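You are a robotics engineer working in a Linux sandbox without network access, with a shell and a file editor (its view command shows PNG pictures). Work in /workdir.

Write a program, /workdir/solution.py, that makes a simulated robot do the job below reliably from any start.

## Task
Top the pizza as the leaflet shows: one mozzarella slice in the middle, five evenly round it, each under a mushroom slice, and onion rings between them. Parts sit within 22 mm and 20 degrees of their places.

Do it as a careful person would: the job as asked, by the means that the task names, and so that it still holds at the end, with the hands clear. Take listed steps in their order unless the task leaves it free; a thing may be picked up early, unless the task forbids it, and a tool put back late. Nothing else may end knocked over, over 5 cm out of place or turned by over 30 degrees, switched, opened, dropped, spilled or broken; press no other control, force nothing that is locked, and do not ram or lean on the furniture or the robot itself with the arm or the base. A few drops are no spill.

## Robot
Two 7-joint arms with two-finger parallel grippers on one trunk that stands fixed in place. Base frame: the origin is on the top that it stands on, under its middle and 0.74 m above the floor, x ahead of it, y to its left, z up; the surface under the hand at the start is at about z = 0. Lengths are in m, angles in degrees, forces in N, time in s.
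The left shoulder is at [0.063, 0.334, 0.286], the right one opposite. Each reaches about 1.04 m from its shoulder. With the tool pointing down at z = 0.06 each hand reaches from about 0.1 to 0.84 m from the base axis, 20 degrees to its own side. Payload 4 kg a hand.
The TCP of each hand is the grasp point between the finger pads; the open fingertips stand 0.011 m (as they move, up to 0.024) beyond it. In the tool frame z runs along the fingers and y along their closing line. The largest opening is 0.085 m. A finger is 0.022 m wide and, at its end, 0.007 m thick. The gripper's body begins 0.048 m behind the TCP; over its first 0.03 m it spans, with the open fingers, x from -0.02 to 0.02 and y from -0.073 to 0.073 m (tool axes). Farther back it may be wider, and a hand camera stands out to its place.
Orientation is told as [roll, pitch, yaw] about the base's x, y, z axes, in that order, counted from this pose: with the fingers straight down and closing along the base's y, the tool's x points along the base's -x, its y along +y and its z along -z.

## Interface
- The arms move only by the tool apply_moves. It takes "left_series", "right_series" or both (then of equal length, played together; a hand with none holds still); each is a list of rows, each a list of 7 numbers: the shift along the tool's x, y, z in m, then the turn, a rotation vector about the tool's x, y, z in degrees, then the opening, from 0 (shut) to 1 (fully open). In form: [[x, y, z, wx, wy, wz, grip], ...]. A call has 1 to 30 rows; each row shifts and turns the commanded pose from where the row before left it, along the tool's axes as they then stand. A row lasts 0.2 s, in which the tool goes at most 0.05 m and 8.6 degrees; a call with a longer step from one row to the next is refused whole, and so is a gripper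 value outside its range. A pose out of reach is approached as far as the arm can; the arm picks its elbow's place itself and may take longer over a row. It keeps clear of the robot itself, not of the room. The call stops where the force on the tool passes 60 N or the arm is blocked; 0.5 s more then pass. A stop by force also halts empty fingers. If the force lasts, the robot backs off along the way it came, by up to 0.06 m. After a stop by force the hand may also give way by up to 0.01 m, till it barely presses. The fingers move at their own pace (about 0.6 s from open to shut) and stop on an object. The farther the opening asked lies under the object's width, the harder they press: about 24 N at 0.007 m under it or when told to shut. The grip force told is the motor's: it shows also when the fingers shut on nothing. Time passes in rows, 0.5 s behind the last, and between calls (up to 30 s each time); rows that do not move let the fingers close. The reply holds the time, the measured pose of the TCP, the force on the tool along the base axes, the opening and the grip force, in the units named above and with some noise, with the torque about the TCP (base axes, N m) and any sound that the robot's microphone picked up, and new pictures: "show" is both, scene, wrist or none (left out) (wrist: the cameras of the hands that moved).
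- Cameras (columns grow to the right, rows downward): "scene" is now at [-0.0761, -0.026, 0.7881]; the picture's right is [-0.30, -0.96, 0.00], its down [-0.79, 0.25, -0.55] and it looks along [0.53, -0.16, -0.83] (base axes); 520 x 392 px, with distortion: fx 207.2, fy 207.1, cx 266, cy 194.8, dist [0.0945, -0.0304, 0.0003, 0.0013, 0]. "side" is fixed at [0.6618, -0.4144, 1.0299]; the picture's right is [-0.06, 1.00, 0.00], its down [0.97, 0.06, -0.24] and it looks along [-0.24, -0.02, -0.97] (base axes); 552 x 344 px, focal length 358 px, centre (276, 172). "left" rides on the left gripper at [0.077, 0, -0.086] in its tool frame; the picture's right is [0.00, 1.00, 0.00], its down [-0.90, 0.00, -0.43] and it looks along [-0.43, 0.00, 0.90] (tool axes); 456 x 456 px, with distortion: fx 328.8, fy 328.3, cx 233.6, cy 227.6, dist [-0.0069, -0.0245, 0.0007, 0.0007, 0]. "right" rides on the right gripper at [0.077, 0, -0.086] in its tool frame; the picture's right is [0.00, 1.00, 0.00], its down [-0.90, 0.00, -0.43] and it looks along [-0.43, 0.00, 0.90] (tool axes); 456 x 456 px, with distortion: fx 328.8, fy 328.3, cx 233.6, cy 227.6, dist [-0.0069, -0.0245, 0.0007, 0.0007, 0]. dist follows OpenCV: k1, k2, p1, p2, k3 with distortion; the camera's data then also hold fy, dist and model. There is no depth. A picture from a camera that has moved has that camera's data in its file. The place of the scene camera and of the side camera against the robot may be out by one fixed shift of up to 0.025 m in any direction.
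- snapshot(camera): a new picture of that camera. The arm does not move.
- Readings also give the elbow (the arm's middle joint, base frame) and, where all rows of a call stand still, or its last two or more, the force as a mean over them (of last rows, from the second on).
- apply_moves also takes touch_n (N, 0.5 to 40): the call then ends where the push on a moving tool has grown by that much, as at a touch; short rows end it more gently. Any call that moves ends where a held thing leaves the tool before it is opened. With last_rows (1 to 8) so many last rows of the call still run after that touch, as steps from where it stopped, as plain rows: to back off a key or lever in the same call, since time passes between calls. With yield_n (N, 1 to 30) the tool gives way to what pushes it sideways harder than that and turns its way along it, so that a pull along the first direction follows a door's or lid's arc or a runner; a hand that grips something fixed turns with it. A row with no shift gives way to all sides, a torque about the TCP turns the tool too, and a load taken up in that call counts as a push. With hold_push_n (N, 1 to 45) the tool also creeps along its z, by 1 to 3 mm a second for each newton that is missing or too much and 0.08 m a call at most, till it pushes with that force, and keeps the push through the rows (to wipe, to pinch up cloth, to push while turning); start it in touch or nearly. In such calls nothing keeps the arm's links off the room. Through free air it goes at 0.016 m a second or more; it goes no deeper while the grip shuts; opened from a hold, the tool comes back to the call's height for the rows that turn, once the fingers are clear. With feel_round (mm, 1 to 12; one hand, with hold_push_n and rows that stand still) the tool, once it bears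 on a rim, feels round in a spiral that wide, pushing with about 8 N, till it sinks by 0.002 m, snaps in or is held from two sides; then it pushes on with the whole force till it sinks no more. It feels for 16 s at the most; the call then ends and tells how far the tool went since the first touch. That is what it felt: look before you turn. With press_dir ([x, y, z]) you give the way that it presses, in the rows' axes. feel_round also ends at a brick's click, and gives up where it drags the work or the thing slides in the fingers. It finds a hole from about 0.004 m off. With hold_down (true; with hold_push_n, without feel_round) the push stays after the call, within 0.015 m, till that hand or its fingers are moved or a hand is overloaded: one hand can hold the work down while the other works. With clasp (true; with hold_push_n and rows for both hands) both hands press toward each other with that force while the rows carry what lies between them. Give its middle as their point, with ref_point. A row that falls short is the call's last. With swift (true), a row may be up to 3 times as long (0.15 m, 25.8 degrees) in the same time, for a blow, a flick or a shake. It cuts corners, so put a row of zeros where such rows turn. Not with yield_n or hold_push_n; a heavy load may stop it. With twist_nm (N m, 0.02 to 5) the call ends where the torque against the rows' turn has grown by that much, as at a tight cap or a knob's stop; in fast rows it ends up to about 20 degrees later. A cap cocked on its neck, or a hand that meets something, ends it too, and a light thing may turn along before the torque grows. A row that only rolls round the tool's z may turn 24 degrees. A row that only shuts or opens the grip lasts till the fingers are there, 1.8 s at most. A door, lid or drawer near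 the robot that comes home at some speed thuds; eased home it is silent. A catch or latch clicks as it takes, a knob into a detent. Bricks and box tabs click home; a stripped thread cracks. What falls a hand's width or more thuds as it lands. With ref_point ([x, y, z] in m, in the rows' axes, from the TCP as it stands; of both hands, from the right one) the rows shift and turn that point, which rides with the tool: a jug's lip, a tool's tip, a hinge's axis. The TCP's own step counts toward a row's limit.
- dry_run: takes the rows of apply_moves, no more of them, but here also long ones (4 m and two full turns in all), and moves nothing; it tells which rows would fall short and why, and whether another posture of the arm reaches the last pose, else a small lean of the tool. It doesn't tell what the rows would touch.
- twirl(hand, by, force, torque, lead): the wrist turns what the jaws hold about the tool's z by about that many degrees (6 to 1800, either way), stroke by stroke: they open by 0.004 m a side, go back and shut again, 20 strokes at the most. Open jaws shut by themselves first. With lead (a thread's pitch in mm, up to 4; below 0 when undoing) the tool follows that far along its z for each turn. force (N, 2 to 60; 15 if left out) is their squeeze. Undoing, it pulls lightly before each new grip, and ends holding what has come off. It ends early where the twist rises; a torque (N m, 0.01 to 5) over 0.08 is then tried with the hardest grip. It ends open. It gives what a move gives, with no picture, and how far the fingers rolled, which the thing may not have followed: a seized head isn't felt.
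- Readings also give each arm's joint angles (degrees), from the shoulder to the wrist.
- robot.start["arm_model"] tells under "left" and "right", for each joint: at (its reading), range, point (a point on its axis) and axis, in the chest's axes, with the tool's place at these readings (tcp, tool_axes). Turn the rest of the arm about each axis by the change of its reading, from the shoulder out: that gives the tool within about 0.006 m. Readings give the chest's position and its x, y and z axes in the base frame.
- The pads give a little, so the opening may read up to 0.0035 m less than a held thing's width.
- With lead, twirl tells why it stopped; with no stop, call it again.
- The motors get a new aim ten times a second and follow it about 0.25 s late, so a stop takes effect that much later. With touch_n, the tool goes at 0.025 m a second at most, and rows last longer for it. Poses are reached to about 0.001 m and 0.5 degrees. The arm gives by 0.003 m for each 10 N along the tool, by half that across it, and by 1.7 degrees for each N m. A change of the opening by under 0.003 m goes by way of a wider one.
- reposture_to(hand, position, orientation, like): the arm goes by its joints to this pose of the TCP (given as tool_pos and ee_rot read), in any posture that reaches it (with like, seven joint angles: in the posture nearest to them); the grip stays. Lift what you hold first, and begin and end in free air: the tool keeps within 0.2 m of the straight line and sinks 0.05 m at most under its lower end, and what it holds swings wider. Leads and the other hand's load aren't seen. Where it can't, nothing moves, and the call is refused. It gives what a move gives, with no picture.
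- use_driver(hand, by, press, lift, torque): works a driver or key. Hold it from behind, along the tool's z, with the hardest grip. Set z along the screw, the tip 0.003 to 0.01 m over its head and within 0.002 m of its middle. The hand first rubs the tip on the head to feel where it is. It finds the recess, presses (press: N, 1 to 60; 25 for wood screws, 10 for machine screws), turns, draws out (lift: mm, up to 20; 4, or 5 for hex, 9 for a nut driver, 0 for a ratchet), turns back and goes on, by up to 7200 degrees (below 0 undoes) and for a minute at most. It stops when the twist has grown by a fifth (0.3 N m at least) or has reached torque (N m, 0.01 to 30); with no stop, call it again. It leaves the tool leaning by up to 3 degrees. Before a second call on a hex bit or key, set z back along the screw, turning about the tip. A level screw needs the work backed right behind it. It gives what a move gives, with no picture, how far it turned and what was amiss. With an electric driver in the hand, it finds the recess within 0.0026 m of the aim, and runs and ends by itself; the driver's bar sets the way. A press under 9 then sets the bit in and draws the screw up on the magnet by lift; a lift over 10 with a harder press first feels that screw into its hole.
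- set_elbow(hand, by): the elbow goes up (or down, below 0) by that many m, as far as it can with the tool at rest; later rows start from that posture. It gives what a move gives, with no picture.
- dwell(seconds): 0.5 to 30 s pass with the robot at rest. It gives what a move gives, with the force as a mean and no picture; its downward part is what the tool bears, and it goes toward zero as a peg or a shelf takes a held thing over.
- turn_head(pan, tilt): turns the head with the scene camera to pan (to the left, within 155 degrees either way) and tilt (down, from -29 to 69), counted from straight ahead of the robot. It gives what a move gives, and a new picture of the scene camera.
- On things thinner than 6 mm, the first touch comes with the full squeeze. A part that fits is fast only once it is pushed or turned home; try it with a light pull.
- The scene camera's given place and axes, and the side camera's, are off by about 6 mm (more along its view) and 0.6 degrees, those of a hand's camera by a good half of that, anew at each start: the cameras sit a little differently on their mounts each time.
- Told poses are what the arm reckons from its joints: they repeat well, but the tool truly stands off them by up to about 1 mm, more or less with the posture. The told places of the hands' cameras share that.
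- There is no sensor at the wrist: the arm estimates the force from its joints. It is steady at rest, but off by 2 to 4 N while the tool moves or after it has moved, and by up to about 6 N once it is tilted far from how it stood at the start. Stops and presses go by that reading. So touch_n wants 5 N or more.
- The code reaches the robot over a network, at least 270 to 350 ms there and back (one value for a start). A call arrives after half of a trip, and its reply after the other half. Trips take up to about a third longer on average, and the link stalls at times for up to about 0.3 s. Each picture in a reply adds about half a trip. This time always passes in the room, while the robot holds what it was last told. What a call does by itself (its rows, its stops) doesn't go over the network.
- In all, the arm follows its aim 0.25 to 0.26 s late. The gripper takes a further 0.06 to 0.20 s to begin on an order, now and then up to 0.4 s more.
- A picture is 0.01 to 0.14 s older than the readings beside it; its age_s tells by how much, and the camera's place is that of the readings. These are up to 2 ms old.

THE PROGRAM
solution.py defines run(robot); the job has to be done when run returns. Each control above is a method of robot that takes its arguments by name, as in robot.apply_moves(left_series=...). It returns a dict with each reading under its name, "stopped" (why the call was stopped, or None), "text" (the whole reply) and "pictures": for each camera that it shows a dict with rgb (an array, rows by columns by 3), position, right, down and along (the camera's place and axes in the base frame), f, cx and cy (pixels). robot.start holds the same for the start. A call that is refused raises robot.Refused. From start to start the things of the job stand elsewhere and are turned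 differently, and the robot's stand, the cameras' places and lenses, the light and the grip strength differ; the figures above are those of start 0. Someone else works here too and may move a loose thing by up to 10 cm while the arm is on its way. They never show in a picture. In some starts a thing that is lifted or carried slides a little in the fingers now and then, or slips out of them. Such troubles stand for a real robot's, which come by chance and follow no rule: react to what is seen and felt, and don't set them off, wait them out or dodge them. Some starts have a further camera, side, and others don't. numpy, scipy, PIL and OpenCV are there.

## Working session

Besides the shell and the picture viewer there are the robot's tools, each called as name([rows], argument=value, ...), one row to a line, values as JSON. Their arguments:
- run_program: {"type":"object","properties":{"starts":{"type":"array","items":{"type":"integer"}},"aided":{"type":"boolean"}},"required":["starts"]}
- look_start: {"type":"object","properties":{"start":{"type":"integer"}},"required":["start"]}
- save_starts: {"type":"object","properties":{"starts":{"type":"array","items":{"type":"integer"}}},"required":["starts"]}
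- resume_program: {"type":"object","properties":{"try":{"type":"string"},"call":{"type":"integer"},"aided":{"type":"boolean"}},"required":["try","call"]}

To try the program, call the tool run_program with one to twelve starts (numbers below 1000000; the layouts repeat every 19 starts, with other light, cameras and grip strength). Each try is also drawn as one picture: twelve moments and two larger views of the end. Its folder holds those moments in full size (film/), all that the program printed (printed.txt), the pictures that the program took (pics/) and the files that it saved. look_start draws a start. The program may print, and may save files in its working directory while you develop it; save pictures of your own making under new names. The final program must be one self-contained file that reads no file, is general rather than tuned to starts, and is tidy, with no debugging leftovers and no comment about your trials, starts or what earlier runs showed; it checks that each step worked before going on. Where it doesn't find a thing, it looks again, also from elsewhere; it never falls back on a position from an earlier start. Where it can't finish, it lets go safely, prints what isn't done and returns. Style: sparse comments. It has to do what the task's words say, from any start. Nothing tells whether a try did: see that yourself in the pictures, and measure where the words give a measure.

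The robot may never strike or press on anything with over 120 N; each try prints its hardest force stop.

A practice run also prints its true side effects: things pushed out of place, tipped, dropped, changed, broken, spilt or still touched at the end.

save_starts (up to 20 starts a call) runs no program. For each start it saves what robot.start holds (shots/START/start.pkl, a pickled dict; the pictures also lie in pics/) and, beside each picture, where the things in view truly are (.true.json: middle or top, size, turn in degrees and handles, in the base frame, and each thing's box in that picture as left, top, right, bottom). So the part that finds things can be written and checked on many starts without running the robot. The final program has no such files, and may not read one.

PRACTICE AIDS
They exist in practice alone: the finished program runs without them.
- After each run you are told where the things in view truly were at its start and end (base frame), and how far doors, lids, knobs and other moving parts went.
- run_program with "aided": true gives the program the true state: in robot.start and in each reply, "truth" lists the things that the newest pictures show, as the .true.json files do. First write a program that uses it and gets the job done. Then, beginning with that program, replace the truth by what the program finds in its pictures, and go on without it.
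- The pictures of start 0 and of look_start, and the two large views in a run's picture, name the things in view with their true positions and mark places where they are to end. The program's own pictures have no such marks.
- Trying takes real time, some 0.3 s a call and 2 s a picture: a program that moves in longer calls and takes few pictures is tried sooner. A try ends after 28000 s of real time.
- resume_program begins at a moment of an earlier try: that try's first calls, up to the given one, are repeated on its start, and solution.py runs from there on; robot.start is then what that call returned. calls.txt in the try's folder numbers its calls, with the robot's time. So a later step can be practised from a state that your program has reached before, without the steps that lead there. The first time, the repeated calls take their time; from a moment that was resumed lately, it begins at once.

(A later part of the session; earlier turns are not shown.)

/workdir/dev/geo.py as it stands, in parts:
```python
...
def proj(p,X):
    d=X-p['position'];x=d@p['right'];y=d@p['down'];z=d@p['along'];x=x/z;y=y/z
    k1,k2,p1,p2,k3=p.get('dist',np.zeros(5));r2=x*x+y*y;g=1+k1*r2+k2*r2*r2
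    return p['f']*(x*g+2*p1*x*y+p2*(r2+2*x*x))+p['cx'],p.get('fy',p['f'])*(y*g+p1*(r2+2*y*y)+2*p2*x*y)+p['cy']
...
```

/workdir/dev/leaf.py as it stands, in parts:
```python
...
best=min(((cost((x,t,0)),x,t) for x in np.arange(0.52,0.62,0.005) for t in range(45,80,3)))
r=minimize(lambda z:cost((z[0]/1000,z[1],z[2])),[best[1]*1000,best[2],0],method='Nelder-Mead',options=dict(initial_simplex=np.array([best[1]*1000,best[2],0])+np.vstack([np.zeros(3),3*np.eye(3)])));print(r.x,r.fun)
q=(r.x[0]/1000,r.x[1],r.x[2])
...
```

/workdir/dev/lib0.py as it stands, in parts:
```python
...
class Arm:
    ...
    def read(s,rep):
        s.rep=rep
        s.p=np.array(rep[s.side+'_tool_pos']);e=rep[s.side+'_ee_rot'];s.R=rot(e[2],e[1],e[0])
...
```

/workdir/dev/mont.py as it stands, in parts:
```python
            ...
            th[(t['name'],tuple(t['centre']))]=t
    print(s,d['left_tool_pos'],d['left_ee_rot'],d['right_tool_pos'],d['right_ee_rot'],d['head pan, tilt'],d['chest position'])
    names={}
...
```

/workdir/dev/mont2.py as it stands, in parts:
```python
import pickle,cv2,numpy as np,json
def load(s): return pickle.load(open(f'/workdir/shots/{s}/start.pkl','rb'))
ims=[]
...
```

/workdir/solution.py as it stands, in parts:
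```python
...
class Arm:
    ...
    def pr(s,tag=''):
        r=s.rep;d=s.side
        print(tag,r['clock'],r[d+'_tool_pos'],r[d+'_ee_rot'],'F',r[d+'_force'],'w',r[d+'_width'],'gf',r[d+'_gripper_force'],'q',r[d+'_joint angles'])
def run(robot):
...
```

View /workdir/dev/m.jpg

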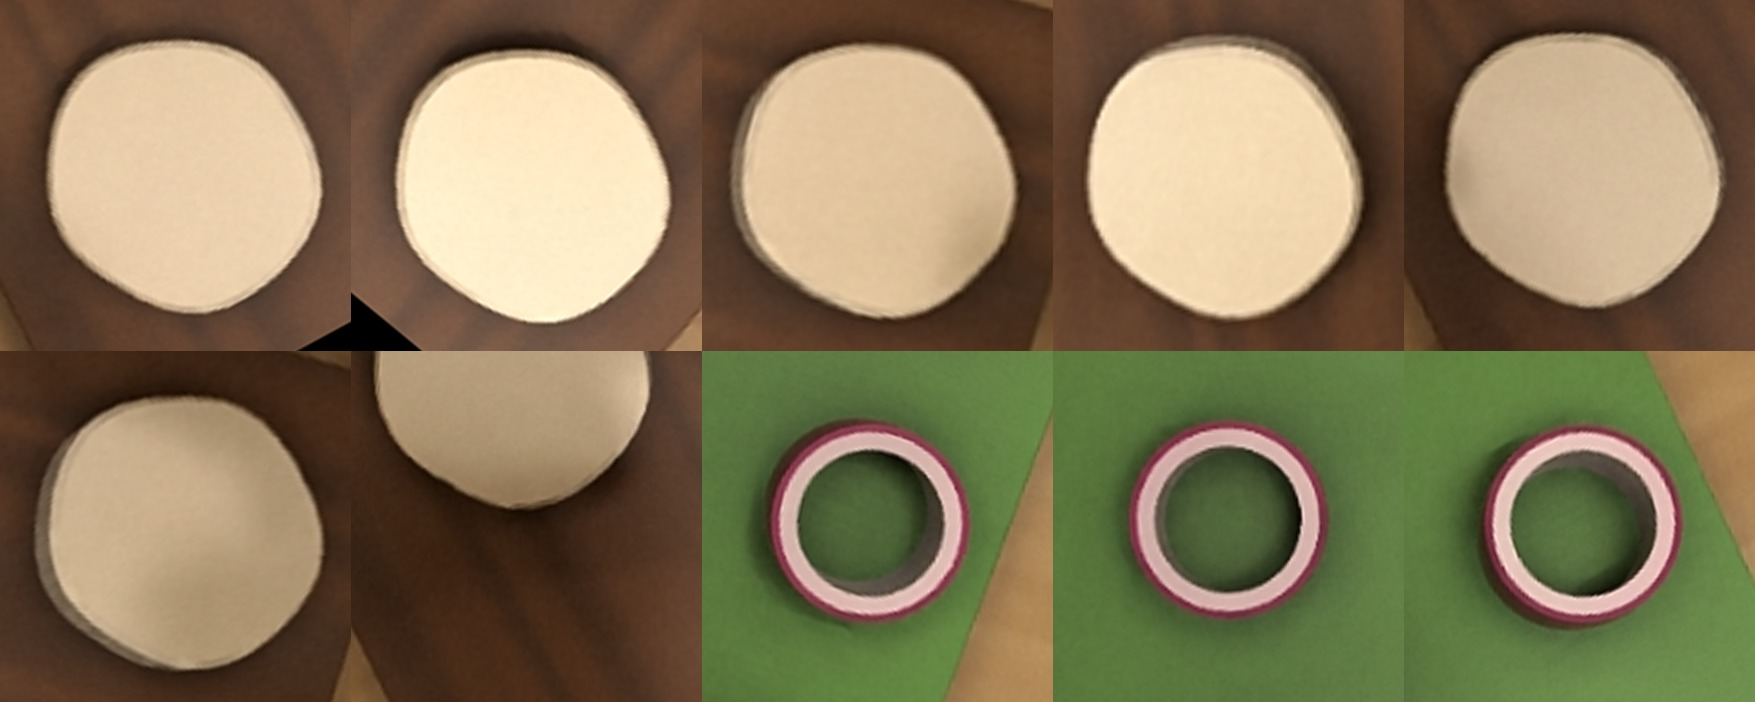

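```bash
cd /workdir; mkdir -p src; cat > src/a_head.py <<'E'
"""Top the pizza as its leaflet shows: mozzarella, then mushrooms, then onion rings."""
import copy
from dataclasses import dataclass

import cv2
import numpy as np
from scipy.ndimage import map_coordinates
from scipy.optimize import least_squares, minimize
from scipy.spatial.transform import Rotation

UP = np.array([0.0, 0.0, 1.0])
TOOL_DOWN = np.diag([-1.0, 1.0, -1.0])

# Sizes of the things, in m.
BOARD_Z, SAUCE_Z, CRUST_Z = 0.012, 0.010, 0.016
SAUCE_R, PAN_R = 0.122, 0.150
STACK_R, RING_R = 0.075, 0.096
LEAFLET_W, LEAFLET_H, LEAFLET_SLOPE = 0.42, 0.297, 60.0


def unit(degrees):
    a = np.radians(degrees)
    return np.stack([np.cos(a), np.sin(a), 0 * a], -1)


def bearing(v):
    return float(np.degrees(np.arctan2(v[1], v[0])))


def wrap(degrees):
    return (degrees + 180) % 360 - 180


def turn(vector):
    return Rotation.from_rotvec(vector, degrees=True).as_matrix()


def turn_vector(matrix):
    return Rotation.from_matrix(matrix).as_rotvec(degrees=True)


def apart(a, b):
    return float(np.hypot(a[0] - b[0], a[1] - b[1]))


def at_height(p, z):
    return np.array([p[0], p[1], z])


E
cat > src/b_see.py <<'E'
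# ---------------------------------------------------------------- shapes

def edge(points):
    """Middles and left normals of a line given in mm; the brighter side is on its left."""
    points = np.asarray(points, float) / 1000
    step = np.diff(points, axis=0)
    normals = np.c_[-step[:, 1], step[:, 0]] / np.linalg.norm(step, axis=1)[:, None]
    return np.c_[points[:-1] + step / 2, np.zeros(len(step)), normals, np.zeros(len(step))]


def arc(centre, a, b, start, end, count, lean=0):
    return (unit(np.linspace(start, end, count + 1)) * [a, b, 0] @ turn(UP * lean).T)[:, :2] + centre


def cheese_edges():
    a = np.linspace(0, 360, 73)
    r = 27 + 0.93 * unit(2 * a + 90)[:, 0] + 0.5 * unit(5 * a + 57)[:, 0]
    return edge(unit(a)[:, :2] * r[:, None])


def mushroom_edges():
    stem = [(-7, -9), (-7, -13), (-7, -17)], [(-5, -19.3), (0, -19.3), (5, -19.3)], [(7, -17), (7, -13), (7, -9)]
    return np.vstack([edge(arc((0, -2.5), 20.5, 20, 5, 175, 26)),
                      edge(arc((-12.6, -3.5), 5.8, 3.1, 360, 0, 14, 25)),
                      edge(arc((12.6, -3.5), 5.8, 3.1, 360, 0, 14, -25)),
                      *map(edge, stem)])


def onion_edges():
    return np.vstack([edge(arc((0, 0), 18.3, 18.3, 0, 360, 40)), edge(arc((0, 0), 14.7, 14.7, 360, 0, 32))])


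@dataclass(frozen=True, eq=False)
class Kind:
    name: str
    edges: np.ndarray
    radius: float
    thick: float
    turns: int        # templates tried in a search
    wide: float       # opening to come down round it
    grip: float       # opening asked to hold it
    tip_gap: float    # fingertips above its underside


# The mushroom is soft: its grip is firm enough to stall the fingers and too light to dent it.
CHEESE = Kind("mozzarella slice", cheese_edges(), 0.0275, 0.010, 1, 0.072, 0.0500, 0.0020)
MUSHROOM = Kind("mushroom slice", mushroom_edges(), 0.0228, 0.009, 30, 0.059, 0.0395, 0.0020)
ONION = Kind("onion ring", onion_edges(), 0.0200, 0.010, 1, 0.056, 0.0350, 0.0030)
KINDS = (CHEESE, MUSHROOM, ONION)


@dataclass(eq=False)
class Part:
    kind: Kind
    top: np.ndarray   # middle of the upper face
    axes: np.ndarray
    score: float = 0.0

    @property
    def yaw(self):
        return bearing(self.axes[:, 0])

    @property
    def tilt(self):
        return float(np.degrees(np.arccos(np.clip(self.axes[2, 2], -1, 1))))

    def moved(self, rotation, shift):
        return Part(self.kind, rotation @ self.top + shift, rotation @ self.axes, self.score)


# ---------------------------------------------------------------- pictures

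class View:
    def __init__(self, picture, tool_axes=np.eye(3), mount=np.zeros(6)):
        self.lens = picture
        self.tool_axes = tool_axes
        self.told = (np.array(picture["position"], float),
                     np.array([picture[k] for k in ("right", "down", "along")], float).T)
        self.position, self.axes = self.pose(mount)
        rgb = cv2.GaussianBlur(picture["rgb"].astype(np.float32), (0, 0), 0.7)
        r, g, b = cv2.split(rgb)
        self.light = np.log(0.25 * r + 0.35 * g + 0.4 * b + 20)
        self.red = (r - g) / (r + g + 30)
        self.pale = (b + 5) / (np.maximum(r, g) + 30)

    def pose(self, mount):
        """The camera's place and axes, corrected by its mount's shift (m) and turn (degrees)."""
        position, axes = self.told
        return position + self.tool_axes @ mount[:3], turn(self.tool_axes @ mount[3:]) @ axes

    def project(self, points):
        c = (points - self.position) @ self.axes
        depth = np.maximum(c[..., 2], 1e-6)
        x, y = c[..., 0] / depth, c[..., 1] / depth
        r2 = x * x + y * y
        k1, k2, p1, p2, k3 = self.lens.get("dist", np.zeros(5))
        gain = 1 + r2 * (k1 + r2 * (k2 + r2 * k3))
        u = self.lens["f"] * (x * gain + 2 * p1 * x * y + p2 * (r2 + 2 * x * x)) + self.lens["cx"]
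        v = self.lens.get("fy", self.lens["f"]) * (y * gain + p1 * (r2 + 2 * y * y) + 2 * p2 * x * y) + self.lens["cy"]
        rows, columns = self.light.shape
        return u, v, (r2 < 2.8) & (u > 1) & (v > 1) & (u < columns - 2) & (v < rows - 2)

    def sample(self, image, points):
        u, v, inside = self.project(points)
        return map_coordinates(image, [v * inside, u * inside], order=1), inside


def grid(centre, z, half, step):
    ticks = np.arange(-round(half / step), round(half / step) + 1) * step
    x, y = np.meshgrid(centre[0] + ticks, centre[1] + ticks)
    return np.dstack([x, y, np.full_like(x, z)])


def slopes(view, image, points, soft):
    """Directions in which a picture gets brighter, on a grid of points."""
    flat, inside = view.sample(image, points)
    gy, gx = np.gradient(cv2.GaussianBlur(flat, (0, 0), 0.7))
    weight = cv2.erode(inside.astype(np.float32), np.ones((7, 7))) / (np.hypot(gx, gy) + soft)
    return np.dstack([gx * weight, gy * weight]).astype(np.float32)


def correlate(field, edges, step, yaw=0):
    rotation = turn(UP * yaw)
    points, normals = edges[:, :3] @ rotation.T / step, edges[:, 3:] @ rotation.T
    half = int(np.abs(points).max()) + 4
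    kernel = np.zeros((2 * half + 1, 2 * half + 1, 2), np.float32)
    cells = np.rint(points).astype(int) + half
    np.add.at(kernel, (cells[:, 1], cells[:, 0]), normals[:, :2] / len(edges))
    padded = cv2.copyMakeBorder(field, half, half, half, half, cv2.BORDER_CONSTANT)
    return cv2.matchTemplate(padded, cv2.GaussianBlur(kernel, (0, 0), 0.8), cv2.TM_CCORR)


def peaks(score, least, spacing, most):
    score = score.copy()
    for _ in range(most):
        row, column = np.unravel_index(score.argmax(), score.shape)
        if score[row, column] < least:
            return
        yield row, column
        cv2.circle(score, (int(column), int(row)), int(spacing), -1.0, -1)


def nearest_edges(view, image, points, normals, reach):
    """Per point: how far along its normal the picture rises most, and by how much per mm."""
    offsets = np.linspace(-reach, reach, 25)
    step = offsets[1] - offsets[0]
    profile, inside = view.sample(image, points[:, None] + offsets[:, None] * normals[:, None])
    rise = np.gradient(profile, axis=1) * 0.001 / step
    best = (rise * (1 - 0.4 * (offsets / reach) ** 2)).argmax(1)
    i, k = np.arange(len(points)), np.clip(best, 1, len(offsets) - 2)
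    before, top, after = rise[i, k - 1], rise[i, k], rise[i, k + 1]
    fine = np.clip(0.5 * (after - before) / np.maximum(2 * top - before - after, 1e-6), -1, 1)
    return offsets[k] + fine * step, np.where(inside.all(1) & (best == k), top, 0)


def seen_edges(part, view):
    """The part's edges in its own axes; a slice of cheese shows its lower edge toward the camera."""
    points, normals = part.kind.edges[:, :3].copy(), part.kind.edges[:, 3:]
    if part.kind is CHEESE:
        camera = (view.position - part.top) @ part.axes
        points[:, 2] = np.where(((camera - points) * normals).sum(1) < 0, -CHEESE.thick, -0.0015)
    return points, normals


def agreement(part, view):
    """How well the picture's edges follow the part's, from -1 to 1."""
    points, normals = seen_edges(part, view)
    points, normals = part.top + points @ part.axes.T, normals @ part.axes.T
    step = max(0.0006, np.linalg.norm(view.position - part.top) / view.lens["f"])
    rises = []
    for way in (normals, np.cross(normals, part.axes[:, 2])):
        ahead, inside = view.sample(view.light, points + step * way)
        behind, also = view.sample(view.light, points - step * way)
        rises.append((ahead - behind) * inside * also)
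    return float(np.mean(rises[0] / (np.hypot(*rises) + 0.03)))


def fit(part, views, height=0.0001, tilt=0.01):
    """Draws the part onto its edges in the views; height (m) and tilt (degrees) say how far these may give."""
    def posed(q):
        return Part(part.kind, part.top + q[:3] / 1000, turn([q[3], q[4], 0]) @ turn(UP * q[5]) @ part.axes)

    def misfit(q):
        trial = posed(q)
        out = [[q[2] / (1000 * height), q[3] / tilt, q[4] / tilt, q[5] / 40, q[0] / 30, q[1] / 30]]
        for view, points, normals, rays, weight in found:
            camera, ways = (view.position - trial.top) @ trial.axes, rays @ trial.axes
            hits = camera + ways * ((points[:, 2] - camera[2]) / ways[:, 2])[:, None]
            error = ((hits - points) * normals).sum(1) / 0.0004
            out.append(weight * error / (1 + error ** 2) ** 0.25)
        return np.concatenate(out)

    q = np.zeros(6)
    for reach in (0.0035, 0.0025, 0.0018):
        now, found = posed(q), []
        for view in views:
            points, normals = seen_edges(now, view)
            places, ways = now.top + points @ now.axes.T, normals @ now.axes.T
            offset, rise = nearest_edges(view, view.light, places, ways, reach)
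            found.append((view, points, normals, places + offset[:, None] * ways - view.position,
                          np.clip(rise / 0.1, 0, 1)))
        q = least_squares(misfit, q, method="lm", max_nfev=80, xtol=1e-4, ftol=1e-4).x
    result = posed(q)
    result.score = float(np.mean([agreement(result, view) for view in views]))
    return result


def with_turn(part, views):
    """Finds how a slice of cheese is turned from the slight waves of its outline."""
    angles, radii, weights = [], [], []
    for view in views:
        points, normals = seen_edges(part, view)
        ways = normals @ part.axes.T
        offset, rise = nearest_edges(view, view.light, part.top + points @ part.axes.T, ways, 0.003)
        angles.append(np.degrees(np.arctan2(points[:, 1], points[:, 0])))
        radii.append(np.hypot(points[:, 0], points[:, 1]) - offset)
        weights.append(np.clip(rise / 0.1, 0, 1))
    a, r, w = map(np.concatenate, (angles, radii, weights))
    basis = np.c_[np.ones_like(a), unit(a)[:, :2]] * w[:, None]
    model = np.hypot(*CHEESE.edges[:, :2].T)
    model_angles = np.degrees(np.arctan2(CHEESE.edges[:, 1], CHEESE.edges[:, 0]))
    yaws = np.arange(0, 360, 3)
    rest = w[:, None] * (r[:, None] - np.interp(a[:, None] - yaws, model_angles, model, period=360))
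    rest -= basis @ np.linalg.lstsq(basis, rest, rcond=None)[0]
    best = yaws[np.minimum(np.abs(rest), 0.001).sum(0).argmin()]
    return fit(Part(CHEESE, part.top, part.axes @ turn(UP * best)), views)


def find_parts(view, kind, centre, z, half, least=0.5):
    """Parts of a kind that lie about level, their tops near height z, within half of centre."""
    step = 0.0012
    points = grid(centre, z - (0.004 if kind is CHEESE else 0), half + 0.032, step)
    field = slopes(view, view.light, points, 0.025)
    yaws = np.arange(kind.turns) * 360 / kind.turns
    scores = np.array([correlate(field, kind.edges, step, yaw) for yaw in yaws])
    parts = []
    for row, column in peaks(scores.max(0), 0.25, 0.018 / step, 12):
        part = Part(kind, at_height(points[row, column], z), turn(UP * yaws[scores[:, row, column].argmax()]))
        part = fit(part, [view])
        if kind is CHEESE and part.score > 0.3:
            part = with_turn(part, [view])
        if part.score >= least and all(apart(part.top, other.top) > 0.015 for other in parts):
            parts.append(part)
    return parts


SAUCE_EDGE = edge(arc((0, 0), SAUCE_R * 1000, SAUCE_R * 1000, 0, 360, 180))


def sauce_edge(view, centre, reach):
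    """Outward offsets of the sauce's edge from where it should be, and where that edge is clear."""
    points, inward = at_height(centre, SAUCE_Z + 0.001) + SAUCE_EDGE[:, :3], SAUCE_EDGE[:, 3:]
    offset, rise = nearest_edges(view, view.red, points, inward, reach)
    places = points + offset[:, None] * inward
    brighter = view.sample(view.light, places - 0.005 * inward)[0] - view.sample(view.light, places + 0.005 * inward)[0]
    return -offset, (rise > 0.02) & (brighter > 0.1)


def find_pizza(view, near, half, step=0.003):
    """The pizza's middle and the share of the sauce's edge that was seen."""
    points = grid(near, SAUCE_Z, half + SAUCE_R, step)
    score = correlate(slopes(view, view.red, points, 0.03), SAUCE_EDGE, step)
    centre = points[np.unravel_index(score.argmax(), score.shape)]
    outward = -SAUCE_EDGE[:, 3:5]
    for reach in (0.012, 0.008):
        offset, clear = sauce_edge(view, centre, reach)
        if clear.sum() < 20:
            return centre, 0.0
        shift = least_squares(lambda q: (outward @ q[:2] + q[2] - offset)[clear], np.zeros(3),
                              loss="soft_l1", f_scale=0.002).x
        centre = centre + [shift[0], shift[1], 0]
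    return centre, float(np.mean(clear & (np.abs(outward @ shift[:2] + shift[2] - offset) < 0.005)))


@dataclass
class Leaflet:
    foot: np.ndarray  # middle of its lower edge
    facing: float     # the way that its reader looks, in degrees

    def points(self, right, up):
        rise = unit(self.facing) * np.cos(np.radians(LEAFLET_SLOPE)) + UP * np.sin(np.radians(LEAFLET_SLOPE))
        return self.foot + np.multiply.outer(right, unit(self.facing - 90)) + np.multiply.outer(up, rise)


def find_leaflet(view, pizza):
    """Fits the leaflet by its red drawings and by its lower border against the table."""
    drawings = np.array([(-0.150, 0.172), (-0.049, 0.172), (0.052, 0.172), (0.151, 0.172),
                         (-0.150, 0.050), (-0.024, 0.066), (0.127, 0.060)])
    spots = (drawings[:, None] + 0.022 * unit(np.arange(0, 360, 60))[:, :2]).reshape(-1, 2)
    w, along, up = LEAFLET_W / 2, np.linspace(-0.19, 0.19, 24), np.linspace(0.01, 0.12, 6)

    def border(inset):
        return np.vstack([np.c_[along, 0 * along + inset], np.c_[0 * up + w - inset, up], np.c_[0 * up - w + inset, up]])

    marks = [spots, border(0.006), border(-0.008), np.c_[along, 0 * along + 0.122]]
    cuts = np.cumsum([len(m) for m in marks])[:-1]
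    marks = np.vstack(marks)

    def leaflet(q):
        return Leaflet(at_height(pizza, 0) + unit(q[0]) * q[1] / 100 + unit(q[0] - 90) * q[2] / 100, q[0])

    def likeness(points):
        red, inside = view.sample(view.red, points)
        red = np.split(np.clip(red, 0, 0.3) * inside, cuts, -1)
        pale = np.split(view.sample(view.pale, points)[0] * inside, cuts, -1)
        return np.minimum(red[0].mean(-1) - (red[1].mean(-1) + red[3].mean(-1)) / 2, 0.2), (pale[1] - pale[2]).mean(-1)

    places = np.array([(d, s) for d in np.arange(15, 32) for s in np.arange(-14, 15, 2)], float)
    tries = []
    for facing in np.arange(0.0, 360, 3):
        shifts = (places[:, :1] * unit(facing) + places[:, 1:] * unit(facing - 90)) / 100
        score = sum(likeness(leaflet([facing, 0, 0]).points(*marks.T) + shifts[:, None]))
        tries.append((score.max(), facing, *places[score.argmax()]))
    start = np.array(max(tries)[1:])
    best = minimize(lambda q: -sum(likeness(leaflet(q).points(*marks.T))), start, method="Nelder-Mead",
                    options={"initial_simplex": np.vstack([start, start + np.eye(3)])}).x
    return leaflet(best), min(likeness(leaflet(best).points(*marks.T)))


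E
cat > dev/test_scene.py <<'E'
import pickle,json,time,sys
exec(open('src/a_head.py').read()+open('src/b_see.py').read())
for s in range(19):
    d=pickle.load(open(f'shots/{s}/start.pkl','rb'))
    T=json.load(open(f'shots/{s}/pics/000_scene.true.json'))['things']
    v=View(d['pictures']['scene']);t0=time.time()
    c,sh=find_pizza(v,[0.35,0],0.6,0.004)
    l,sc=find_leaflet(v,c)
    e=c-T[0]['centre']
    foot=l.foot-at_height(e,0);rel=foot-T[0]['centre']
    print(s,'pizza err',np.round(e[:2]*1000),'share %.2f'%sh,'facing %.1f'%wrap(l.facing),'pz yaw',T[0]['yaw']+90,'d %.3f s %.3f'%(rel@unit(l.facing),rel@unit(l.facing-90)),'sc %.2f'%sc,'n.foot %.3f'%(foot@unit(l.facing)),'t %.1f'%(time.time()-t0))
E
python3 dev/test_scene.py
```

```text
0 pizza err [10.  1.] share 0.83 facing 44.7 pz yaw 47.0 d 0.180 s -0.010 sc 0.12 n.foot 0.290 t 1.4
1 pizza err [-7. -2.] share 1.00 facing -0.2 pz yaw 2.0 d 0.190 s 0.007 sc 0.14 n.foot 0.536 t 1.0
2 pizza err [-1.  4.] share 1.00 facing -0.3 pz yaw 1.0 d 0.172 s -0.004 sc 0.12 n.foot 0.537 t 1.0
3 pizza err [-16.   3.] share 1.00 facing 45.2 pz yaw 45.0 d 0.176 s 0.026 sc 0.10 n.foot 0.282 t 1.0
4 pizza err [ 1. -8.] share 1.00 facing 44.5 pz yaw 45.0 d 0.168 s 0.002 sc 0.10 n.foot 0.292 t 0.9
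5 pizza err [-13.  -3.] share 1.00 facing 45.2 pz yaw 44.0 d 0.185 s 0.015 sc 0.10 n.foot 0.333 t 1.0
6 pizza err [12.  8.] share 1.00 facing -0.8 pz yaw -3.0 d 0.185 s -0.003 sc 0.13 n.foot 0.538 t 0.9
7 pizza err [ -2. -11.] share 1.00 facing -1.2 pz yaw 0.0 d 0.194 s -0.001 sc 0.13 n.foot 0.534 t 1.0
8 pizza err [-0. -7.] share 1.00 facing -0.5 pz yaw 2.0 d 0.182 s 0.001 sc 0.13 n.foot 0.536 t 1.5
9 pizza err [-6.  6.] share 1.00 facing 44.7 pz yaw 45.0 d 0.165 s 0.002 sc 0.13 n.foot 0.238 t 1.2
10 pizza err [-6. -1.] share 1.00 facing 44.6 pz yaw 45.0 d 0.177 s 0.014 sc 0.13 n.foot 0.338 t 1.0
11 pizza err [-18.  15.] share 0.99 facing 45.2 pz yaw 41.0 d 0.193 s 0.007 sc 0.12 n.foot 0.333 t 0.9
12 pizza err [-15.   7.] share 1.00 facing -0.0 pz yaw 0.0 d 0.177 s -0.012 sc 0.13 n.foot 0.537 t 0.9
13 pizza err [0. 1.] share 1.00 facing 45.6 pz yaw 44.0 d 0.174 s -0.004 sc 0.14 n.foot 0.231 t 1.0
14 pizza err [-8. -1.] share 0.97 facing 44.4 pz yaw 46.0 d 0.174 s 0.010 sc 0.10 n.foot 0.288 t 1.0
15 pizza err [-6. -2.] share 1.00 facing 0.1 pz yaw -4.0 d 0.190 s -0.002 sc 0.12 n.foot 0.534 t 0.8
16 pizza err [-22.   8.] share 1.00 facing 0.9 pz yaw 0.0 d 0.165 s -0.001 sc 0.14 n.foot 0.535 t 0.9
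17 pizza err [-6. -6.] share 1.00 facing 0.4 pz yaw 2.0 d 0.186 s -0.002 sc 0.14 n.foot 0.532 t 0.9
18 pizza err [-14.  -1.] share 1.00 facing -0.1 pz yaw 1.0 d 0.190 s 0.002 sc 0.13 n.foot 0.535 t 0.9
```

```bash
cd /workdir; cat > dev/test_parts.py <<'E'
import pickle,json,time,sys
exec(open('src/a_head.py').read()+open('src/b_see.py').read())
res={k.name:[] for k in KINDS};fp=[]
for s in range(19):
    d=pickle.load(open(f'shots/{s}/start.pkl','rb'))
    T=json.load(open(f'shots/{s}/pics/000_scene.true.json'))['things']
    on=[np.array(t['centre']) for t in T if t['name'].startswith('onion')]
    T.append(dict(name='onion ring',centre=on[3]+on[1]-on[0],yaw=0))
    for cam in ('left','right'):
        v=View(d['pictures'][cam]);c=np.array(d[cam+'_tool_pos'])
        for k in KINDS:
            ps=find_parts(v,k,c,BOARD_Z+k.thick,0.22,0.3)
            used=set()
            for t in T:
                if t['name']!=k.name: continue
                u,w,ins=v.project(at_height(t['centre'],0.022))
                m=[p for p in ps if apart(p.top,t['centre'])<0.015]
                used|=set(map(id,m))
                if 35<u<421 and 35<w<245 and apart(c,t['centre'])<0.22:
                    if m: res[k.name].append((m[0].score,apart(m[0].top,t['centre'])*1000,wrap(m[0].yaw-t['yaw'])))
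                    else: print('miss',s,cam,k.name,int(u),int(w))
            fp+=[(round(p.score,2),s,cam,k.name) for p in ps if id(p) not in used]
for k,r in res.items():
    r=np.array(r);print(k,len(r),'score',np.percentile(r[:,0],[0,10,50]).round(2),'err',np.percentile(r[:,1],[50,100]).round(1),'yaw',np.percentile(abs(r[:,2]),[50,90,100]).round(1))
print(sorted(fp)[::-1][:12])
ims=[]
for s in (13,9,11,6):
    d=pickle.load(open(f'shots/{s}/start.pkl','rb'));v=View(d['pictures']['scene'])
    P=grid([0.25,0],0,0.7,0.003).transpose(1,0,2)[::-1,::-1]
    u,w,ins=v.project(P);im=cv2.remap(d['pictures']['scene']['rgb'],(u*ins).astype('f'),(w*ins).astype('f'),1)
    c,_=find_pizza(v,[0.35,0],0.6,0.004);l,_=find_leaflet(v,c)
    for dd in (0,0.15,0.2,0.25):
        m=abs((P-l.foot)@unit(l.facing)-dd)<0.0012;im[m]=(0,0,255)
    ims.append(im)
cv2.imwrite('dev/m.jpg',np.hstack(ims)[:,:,::-1],[1,92])
E
time python3 dev/test_parts.py
```

```text
mozzarella slice 38 score [0.94 0.95 0.96] err [4.4 9.5] yaw [  3.1   7.9 154.2]
mushroom slice 24 score [0.8  0.89 0.92] err [3.8 8.4] yaw [0.3 0.9 1.6]
onion ring 50 score [0.94 0.95 0.95] err [3.8 7.7] yaw [107.1 172.7 179.8]
[(0.61, 10, 'left', 'mushroom slice'), (0.6, 5, 'left', 'mozzarella slice'), (0.6, 0, 'left', 'mushroom slice'), (0.59, 9, 'left', 'mushroom slice'), (0.58, 15, 'left', 'mushroom slice'), (0.58, 13, 'left', 'mushroom slice'), (0.58, 10, 'left', 'mozzarella slice'), (0.56, 15, 'left', 'mushroom slice'), (0.56, 9, 'left', 'mushroom slice'), (0.56, 6, 'right', 'mushroom slice'), (0.56, 4, 'left', 'mushroom slice'), (0.55, 18, 'right', 'mushroom slice')]
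real	0m42.036s
user	0m53.333s
sys	0m0.847s
```

View /workdir/dev/m.jpg

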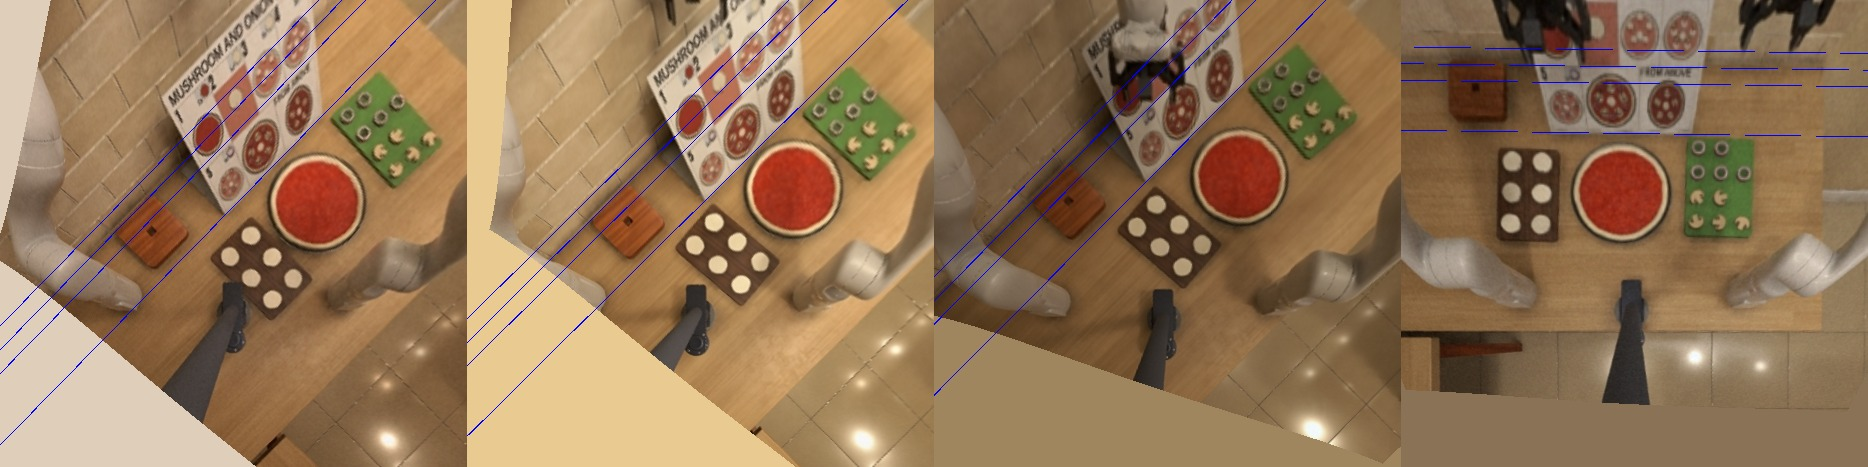

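```bash
cd /workdir; cat > src/c_hand.py <<'E'
# ---------------------------------------------------------------- arms

FULL_OPENING = 0.085
PAD_HALF, PAD_THICK = 0.011, 0.007
HAND_BALLS = np.array([(0.077, 0, -0.095, 0.040), (0.060, 0, -0.170, 0.050), (0, 0, -0.150, 0.048),
                       (0, 0.050, -0.068, 0.026), (0, -0.050, -0.068, 0.026),
                       (0, 0.034, 0, 0.016), (0, -0.034, 0, 0.016), (0, 0, -0.230, 0.048)])


def tip_length(opening):
    """How far the fingertips stand beyond the TCP; they swing forward as they close."""
    return np.sqrt(0.05715 ** 2 - (opening / 2 - 0.005) ** 2) - 0.0325


def fingertips(position, axes, opening):
    corners = [(x, side * (opening / 2 + y), tip_length(opening))
               for side in (-1, 1) for y in (0, PAD_THICK) for x in (-PAD_HALF, 0, PAD_HALF)]
    return position + np.array(corners) @ axes.T


def lean_and_yaw(axes):
    """Splits a tool orientation into its lean (a level rotation vector) and its yaw."""
    across = np.cross(-UP, axes[:, 2])
    lean = across / max(np.linalg.norm(across), 1e-9) * np.degrees(np.arccos(np.clip(-axes[2, 2], -1, 1)))
    return lean, bearing(-(turn(-lean) @ axes)[:, 0])


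@dataclass(eq=False)
class Pose:
    position: np.ndarray
    axes: np.ndarray
    twist: float      # the wrist's winding: 0 with the camera on the side away from the shoulder

    def raised(self, by):
        return Pose(self.position + UP * by, self.axes, self.twist)


class Hand:
    def __init__(self, robot, side):
        self.robot, self.side = robot, side
        model = robot.start["arm_model"][side]
        points = np.array(model["point"])
        self.shoulder = points[1] + robot.start["chest position"]
        self.upper = np.linalg.norm(points[3] - points[1])
        self.fore = np.linalg.norm(points[5] - points[3])
        self.length = np.linalg.norm(model["tcp"] - points[5])
        self.winding = -np.sign(np.array(model["axis"][6]) @ np.array(model["tool_axes"])[:, 2])
        self.mount = np.zeros(6)
        self.calibrated = False
        self.rest = None
        self.read(robot.start)
        self.aim = self.pose
        self.opening = FULL_OPENING

    def read(self, reply):
        self.reply = reply
        position = np.array(reply[self.side + "_tool_pos"], float)
        axes = Rotation.from_euler("xyz", reply[self.side + "_ee_rot"], degrees=True).as_matrix() @ TOOL_DOWN
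        self.pose = self.wound(position, axes, self.winding * reply[self.side + "_joint angles"][6])
        self.width = reply[self.side + "_width"]
        self.squeeze = reply[self.side + "_gripper_force"]
        self.elbow = np.array(reply[self.side + "_elbow"], float)

    def wound(self, position, axes, near=0.0):
        twist = lean_and_yaw(axes)[1] - bearing(position - self.shoulder) - 180
        return Pose(position, axes, near + wrap(twist - near))

    def upright(self, position, twist):
        yaw = bearing(position - self.shoulder) + 180 + twist
        return Pose(position, turn(UP * yaw) @ TOOL_DOWN, twist)

    def in_reach(self, pose, pivot):
        """Leans a pose about the pivot by the least that keeps the elbow off its stops; None if no lean does."""
        wrist = pose.position - self.length * pose.axes[:, 2]
        if 0.254 <= np.linalg.norm(wrist - self.shoulder) <= 0.712:
            return pose, 0.0
        axis, arm = unit(bearing(pivot - self.shoulder) + 90), wrist - pivot
        leans = np.arange(-40, 40.1, 0.25)
        spans = np.linalg.norm(pivot + Rotation.from_rotvec(np.outer(leans, axis), degrees=True).apply(arm)
                               - self.shoulder, axis=1)
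        if np.linalg.norm(wrist - self.shoulder) < 0.5:
            good = leans[(spans >= 0.254) & (leans > 0)]
        else:
            good = leans[spans <= 0.712]
        if not len(good):
            return None, 90.0
        lean = good[np.abs(good).argmin()]
        rotation = turn(axis * lean)
        return self.wound(pivot + rotation @ (pose.position - pivot), rotation @ pose.axes, pose.twist), abs(lean)

    def balls(self, pose, swivels=(0.0,)):
        """The hand and arm as spheres (x, y, z, radius), the elbow up or swung by the given angles."""
        out = [np.c_[pose.position + HAND_BALLS[:, :3] @ pose.axes.T, HAND_BALLS[:, 3]]]
        wrist = pose.position - self.length * pose.axes[:, 2]
        span = np.linalg.norm(wrist - self.shoulder)
        line = (wrist - self.shoulder) / span
        along = (self.upper ** 2 - self.fore ** 2 + span ** 2) / (2 * span)
        high = (UP - line * line[2]) / np.sqrt(1 - line[2] ** 2)
        for cos, sin, _ in unit(np.array(swivels)):
            elbow = self.shoulder + line * along + np.sqrt(max(self.upper ** 2 - along ** 2, 0)) * (
                high * cos + np.cross(line, high) * sin)
            out.append(np.c_[np.linspace(wrist, elbow, 5), np.full(5, 0.05)])
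            out.append(np.c_[np.linspace(elbow, self.shoulder, 6)[1:-1], np.full(4, 0.05)])
        return np.vstack(out)

    def path(self, start, *stops, pace=0.04):
        """Poses a row apart along straight legs, gentle at each leg's ends; the wrist never winds past its stop."""
        poses = []
        for end in stops:
            leans = lean_and_yaw(start.axes)[0], lean_and_yaw(end.axes)[0]

            def at(s):
                pose = self.upright(start.position + s * (end.position - start.position),
                                    start.twist + s * (end.twist - start.twist))
                pose.axes = turn(leans[0] + s * (leans[1] - leans[0])) @ pose.axes
                return self.in_reach(pose, pose.position)[0] or pose

            marks = np.linspace(0, 1, 13)
            trial = [start] + [at(s) for s in marks[1:-1]] + [end]
            rows = np.cumsum([0] + [1e-6 + max(np.linalg.norm(b.position - a.position) / pace,
                                               np.linalg.norm(turn_vector(a.axes.T @ b.axes)) / 7.2)
                                    for a, b in zip(trial, trial[1:])])
            steps = np.r_[0.5, np.ones(int(rows[-1])), 0.5]
            poses += [at(s) for s in np.interp(np.cumsum(steps)[:-1] / steps.sum() * rows[-1], rows, marks)] + [end]
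            start = end
        return poses

    def rows(self, start, poses):
        out = []
        for end in poses:
            shift, spin = end.position - start.position, turn_vector(start.axes.T @ end.axes)
            count = 1 + int(max(np.linalg.norm(shift) / 0.049, np.linalg.norm(spin) / 8.5))
            for i in range(count):
                axes = start.axes @ turn(spin * i / count)
                out.append([*map(float, np.r_[axes.T @ shift, spin] / count), self.opening / FULL_OPENING])
            start = end
        return out

    def can_follow(self, poses):
        picked = poses[::-1][::1 + len(poses) // 30][::-1]
        rows = [[*map(float, np.r_[a.axes.T @ (b.position - a.position), turn_vector(a.axes.T @ b.axes)]),
                 self.opening / FULL_OPENING] for a, b in zip([self.aim] + picked, picked)]
        try:
            text = self.robot.dry_run(**{self.side + "_series": rows})["text"]
        except self.robot.Refused:
            return True
        if "fall short" in text:
            print("dry run:", text)  # DEV
        return "fall short" not in text

    def go(self, *stops, pace=0.04, opening=None, look=False, **options):
        """Moves through the stops and tells whether it arrived."""
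        if opening is not None and abs(opening - self.opening) > 0.004:
            self.opening = opening
        rows = self.rows(self.aim, self.path(self.aim, *stops, pace=pace))
        rows += [[0.0] * 6 + [self.opening / FULL_OPENING]] * look
        while rows:
            batch, rows = rows[:30], rows[30:]
            extra = {"show": "wrist"} if look and not rows else {}
            self.read(self.robot.apply_moves(**{self.side + "_series": batch}, **extra, **options))
            if self.reply["stopped"]:
                print("stopped:", self.reply["stopped"], "|", self.reply["text"][-200:].replace("\n", " "))  # DEV
                self.aim = self.pose
                return False
        end = stops[-1]
        miss = np.linalg.norm(self.pose.position - end.position), np.linalg.norm(turn_vector(self.pose.axes.T @ end.axes))
        LOG(self.side, "at", (end.position * 1000).round(), "tw %.0f" % end.twist, "miss", ((self.pose.position - end.position) * 1000).round(1), "%.1f" % miss[1], "q", self.reply[self.side + "_joint angles"], "el", self.elbow.round(2), "t", self.reply["clock"])  # DEV
        self.aim = end if miss[0] < 0.0025 and miss[1] < 1.2 else self.pose
        return miss[0] < 0.005 and miss[1] < 3

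    def set_fingers(self, opening):
        self.opening = opening
        self.read(self.robot.apply_moves(**{self.side + "_series": [[0.0] * 6 + [opening / FULL_OPENING]]}))
        if abs(self.width - opening) > 0.0015 and (self.squeeze < 2 or self.width < opening):
            self.read(self.robot.dwell(seconds=0.7))

    def holds(self, kind):
        return self.squeeze > 1.5 and self.opening + 0.0008 < self.width < 2 * kind.radius + 0.004

    def view(self):
        picture = self.reply["pictures"].pop(self.side, None) or self.robot.snapshot(camera=self.side)["pictures"][self.side]
        KEEP(self, picture)  # DEV
        return View(picture, self.pose.axes, self.mount)

    def lift_elbow(self):
        if self.balls(self.pose)[len(HAND_BALLS) + 4, 2] - self.elbow[2] > 0.03:
            self.read(self.robot.set_elbow(hand=self.side, by=0.3))

    def calibrate(self, views, sightings):
        """Finds the camera's true mount from level parts seen in several views: [{view number: top}]."""
        rays = [(k, i, (top - views[i].position) @ views[i].axes, top[2])
                for k, seen in enumerate(sightings) for i, top in seen.items()]

        def misfit(q):
            poses = [view.pose(np.r_[q[:3] / 1000, q[3:6]]) for view in views]
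            out = [q[:3] / 4, q[3:6] / 0.4]
            for k, i, ray, z in rays:
                position, way = poses[i][0], poses[i][1] @ ray
                hit = position + way * (z - position[2]) / way[2]
                out.append((hit[:2] * 1000 - q[6 + 2 * k:8 + 2 * k]) / 0.4)
            return np.concatenate(out)

        start = np.r_[np.zeros(6), np.ravel([np.mean(list(seen.values()), 0)[:2] * 1000 for seen in sightings])]
        result = least_squares(misfit, start, loss="soft_l1", f_scale=2.0)
        LOG("calibration", result.x[:6].round(2), len(rays), "rms %.2f" % (0.4 * np.sqrt(np.mean(result.fun[6:] ** 2))))  # DEV
        if np.median(np.abs(result.fun[6:])) < 2 and np.abs(result.x[:3]).max() < 16:
            self.mount = np.r_[result.x[:3] / 1000, result.x[3:6]]
            self.calibrated = True


E
cat > src/d_job.py <<'E'
# ---------------------------------------------------------------- the job

SURE = 0.68           # least score of a part that counts as seen
LOOK_FROM = 0.23      # TCP's distance from what it surveys


class Stuck(Exception):
    pass


@dataclass(eq=False)
class Slot:
    step: int
    kind: Kind
    radius: float
    angle: float      # from the far side of the pizza, as the leaflet's reader sees it
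    yaw: float
    support: float


SLOTS = ([Slot(0, CHEESE, 0, 0, -90, SAUCE_Z)]
         + [Slot(1, CHEESE, STACK_R, 72 * i, -90, SAUCE_Z) for i in range(5)]
         + [Slot(2, MUSHROOM, STACK_R, 72 * i, 72 * i - 90, SAUCE_Z + CHEESE.thick) for i in range(5)]
         + [Slot(3, ONION, RING_R, 72 * i + 36, 0, SAUCE_Z) for i in range(5)])


@dataclass(eq=False)
class Plan:
    cost: float
    hand: Hand
    part: Part
    slot: Slot
    pick: Pose
    place: Pose


def level(part, z):
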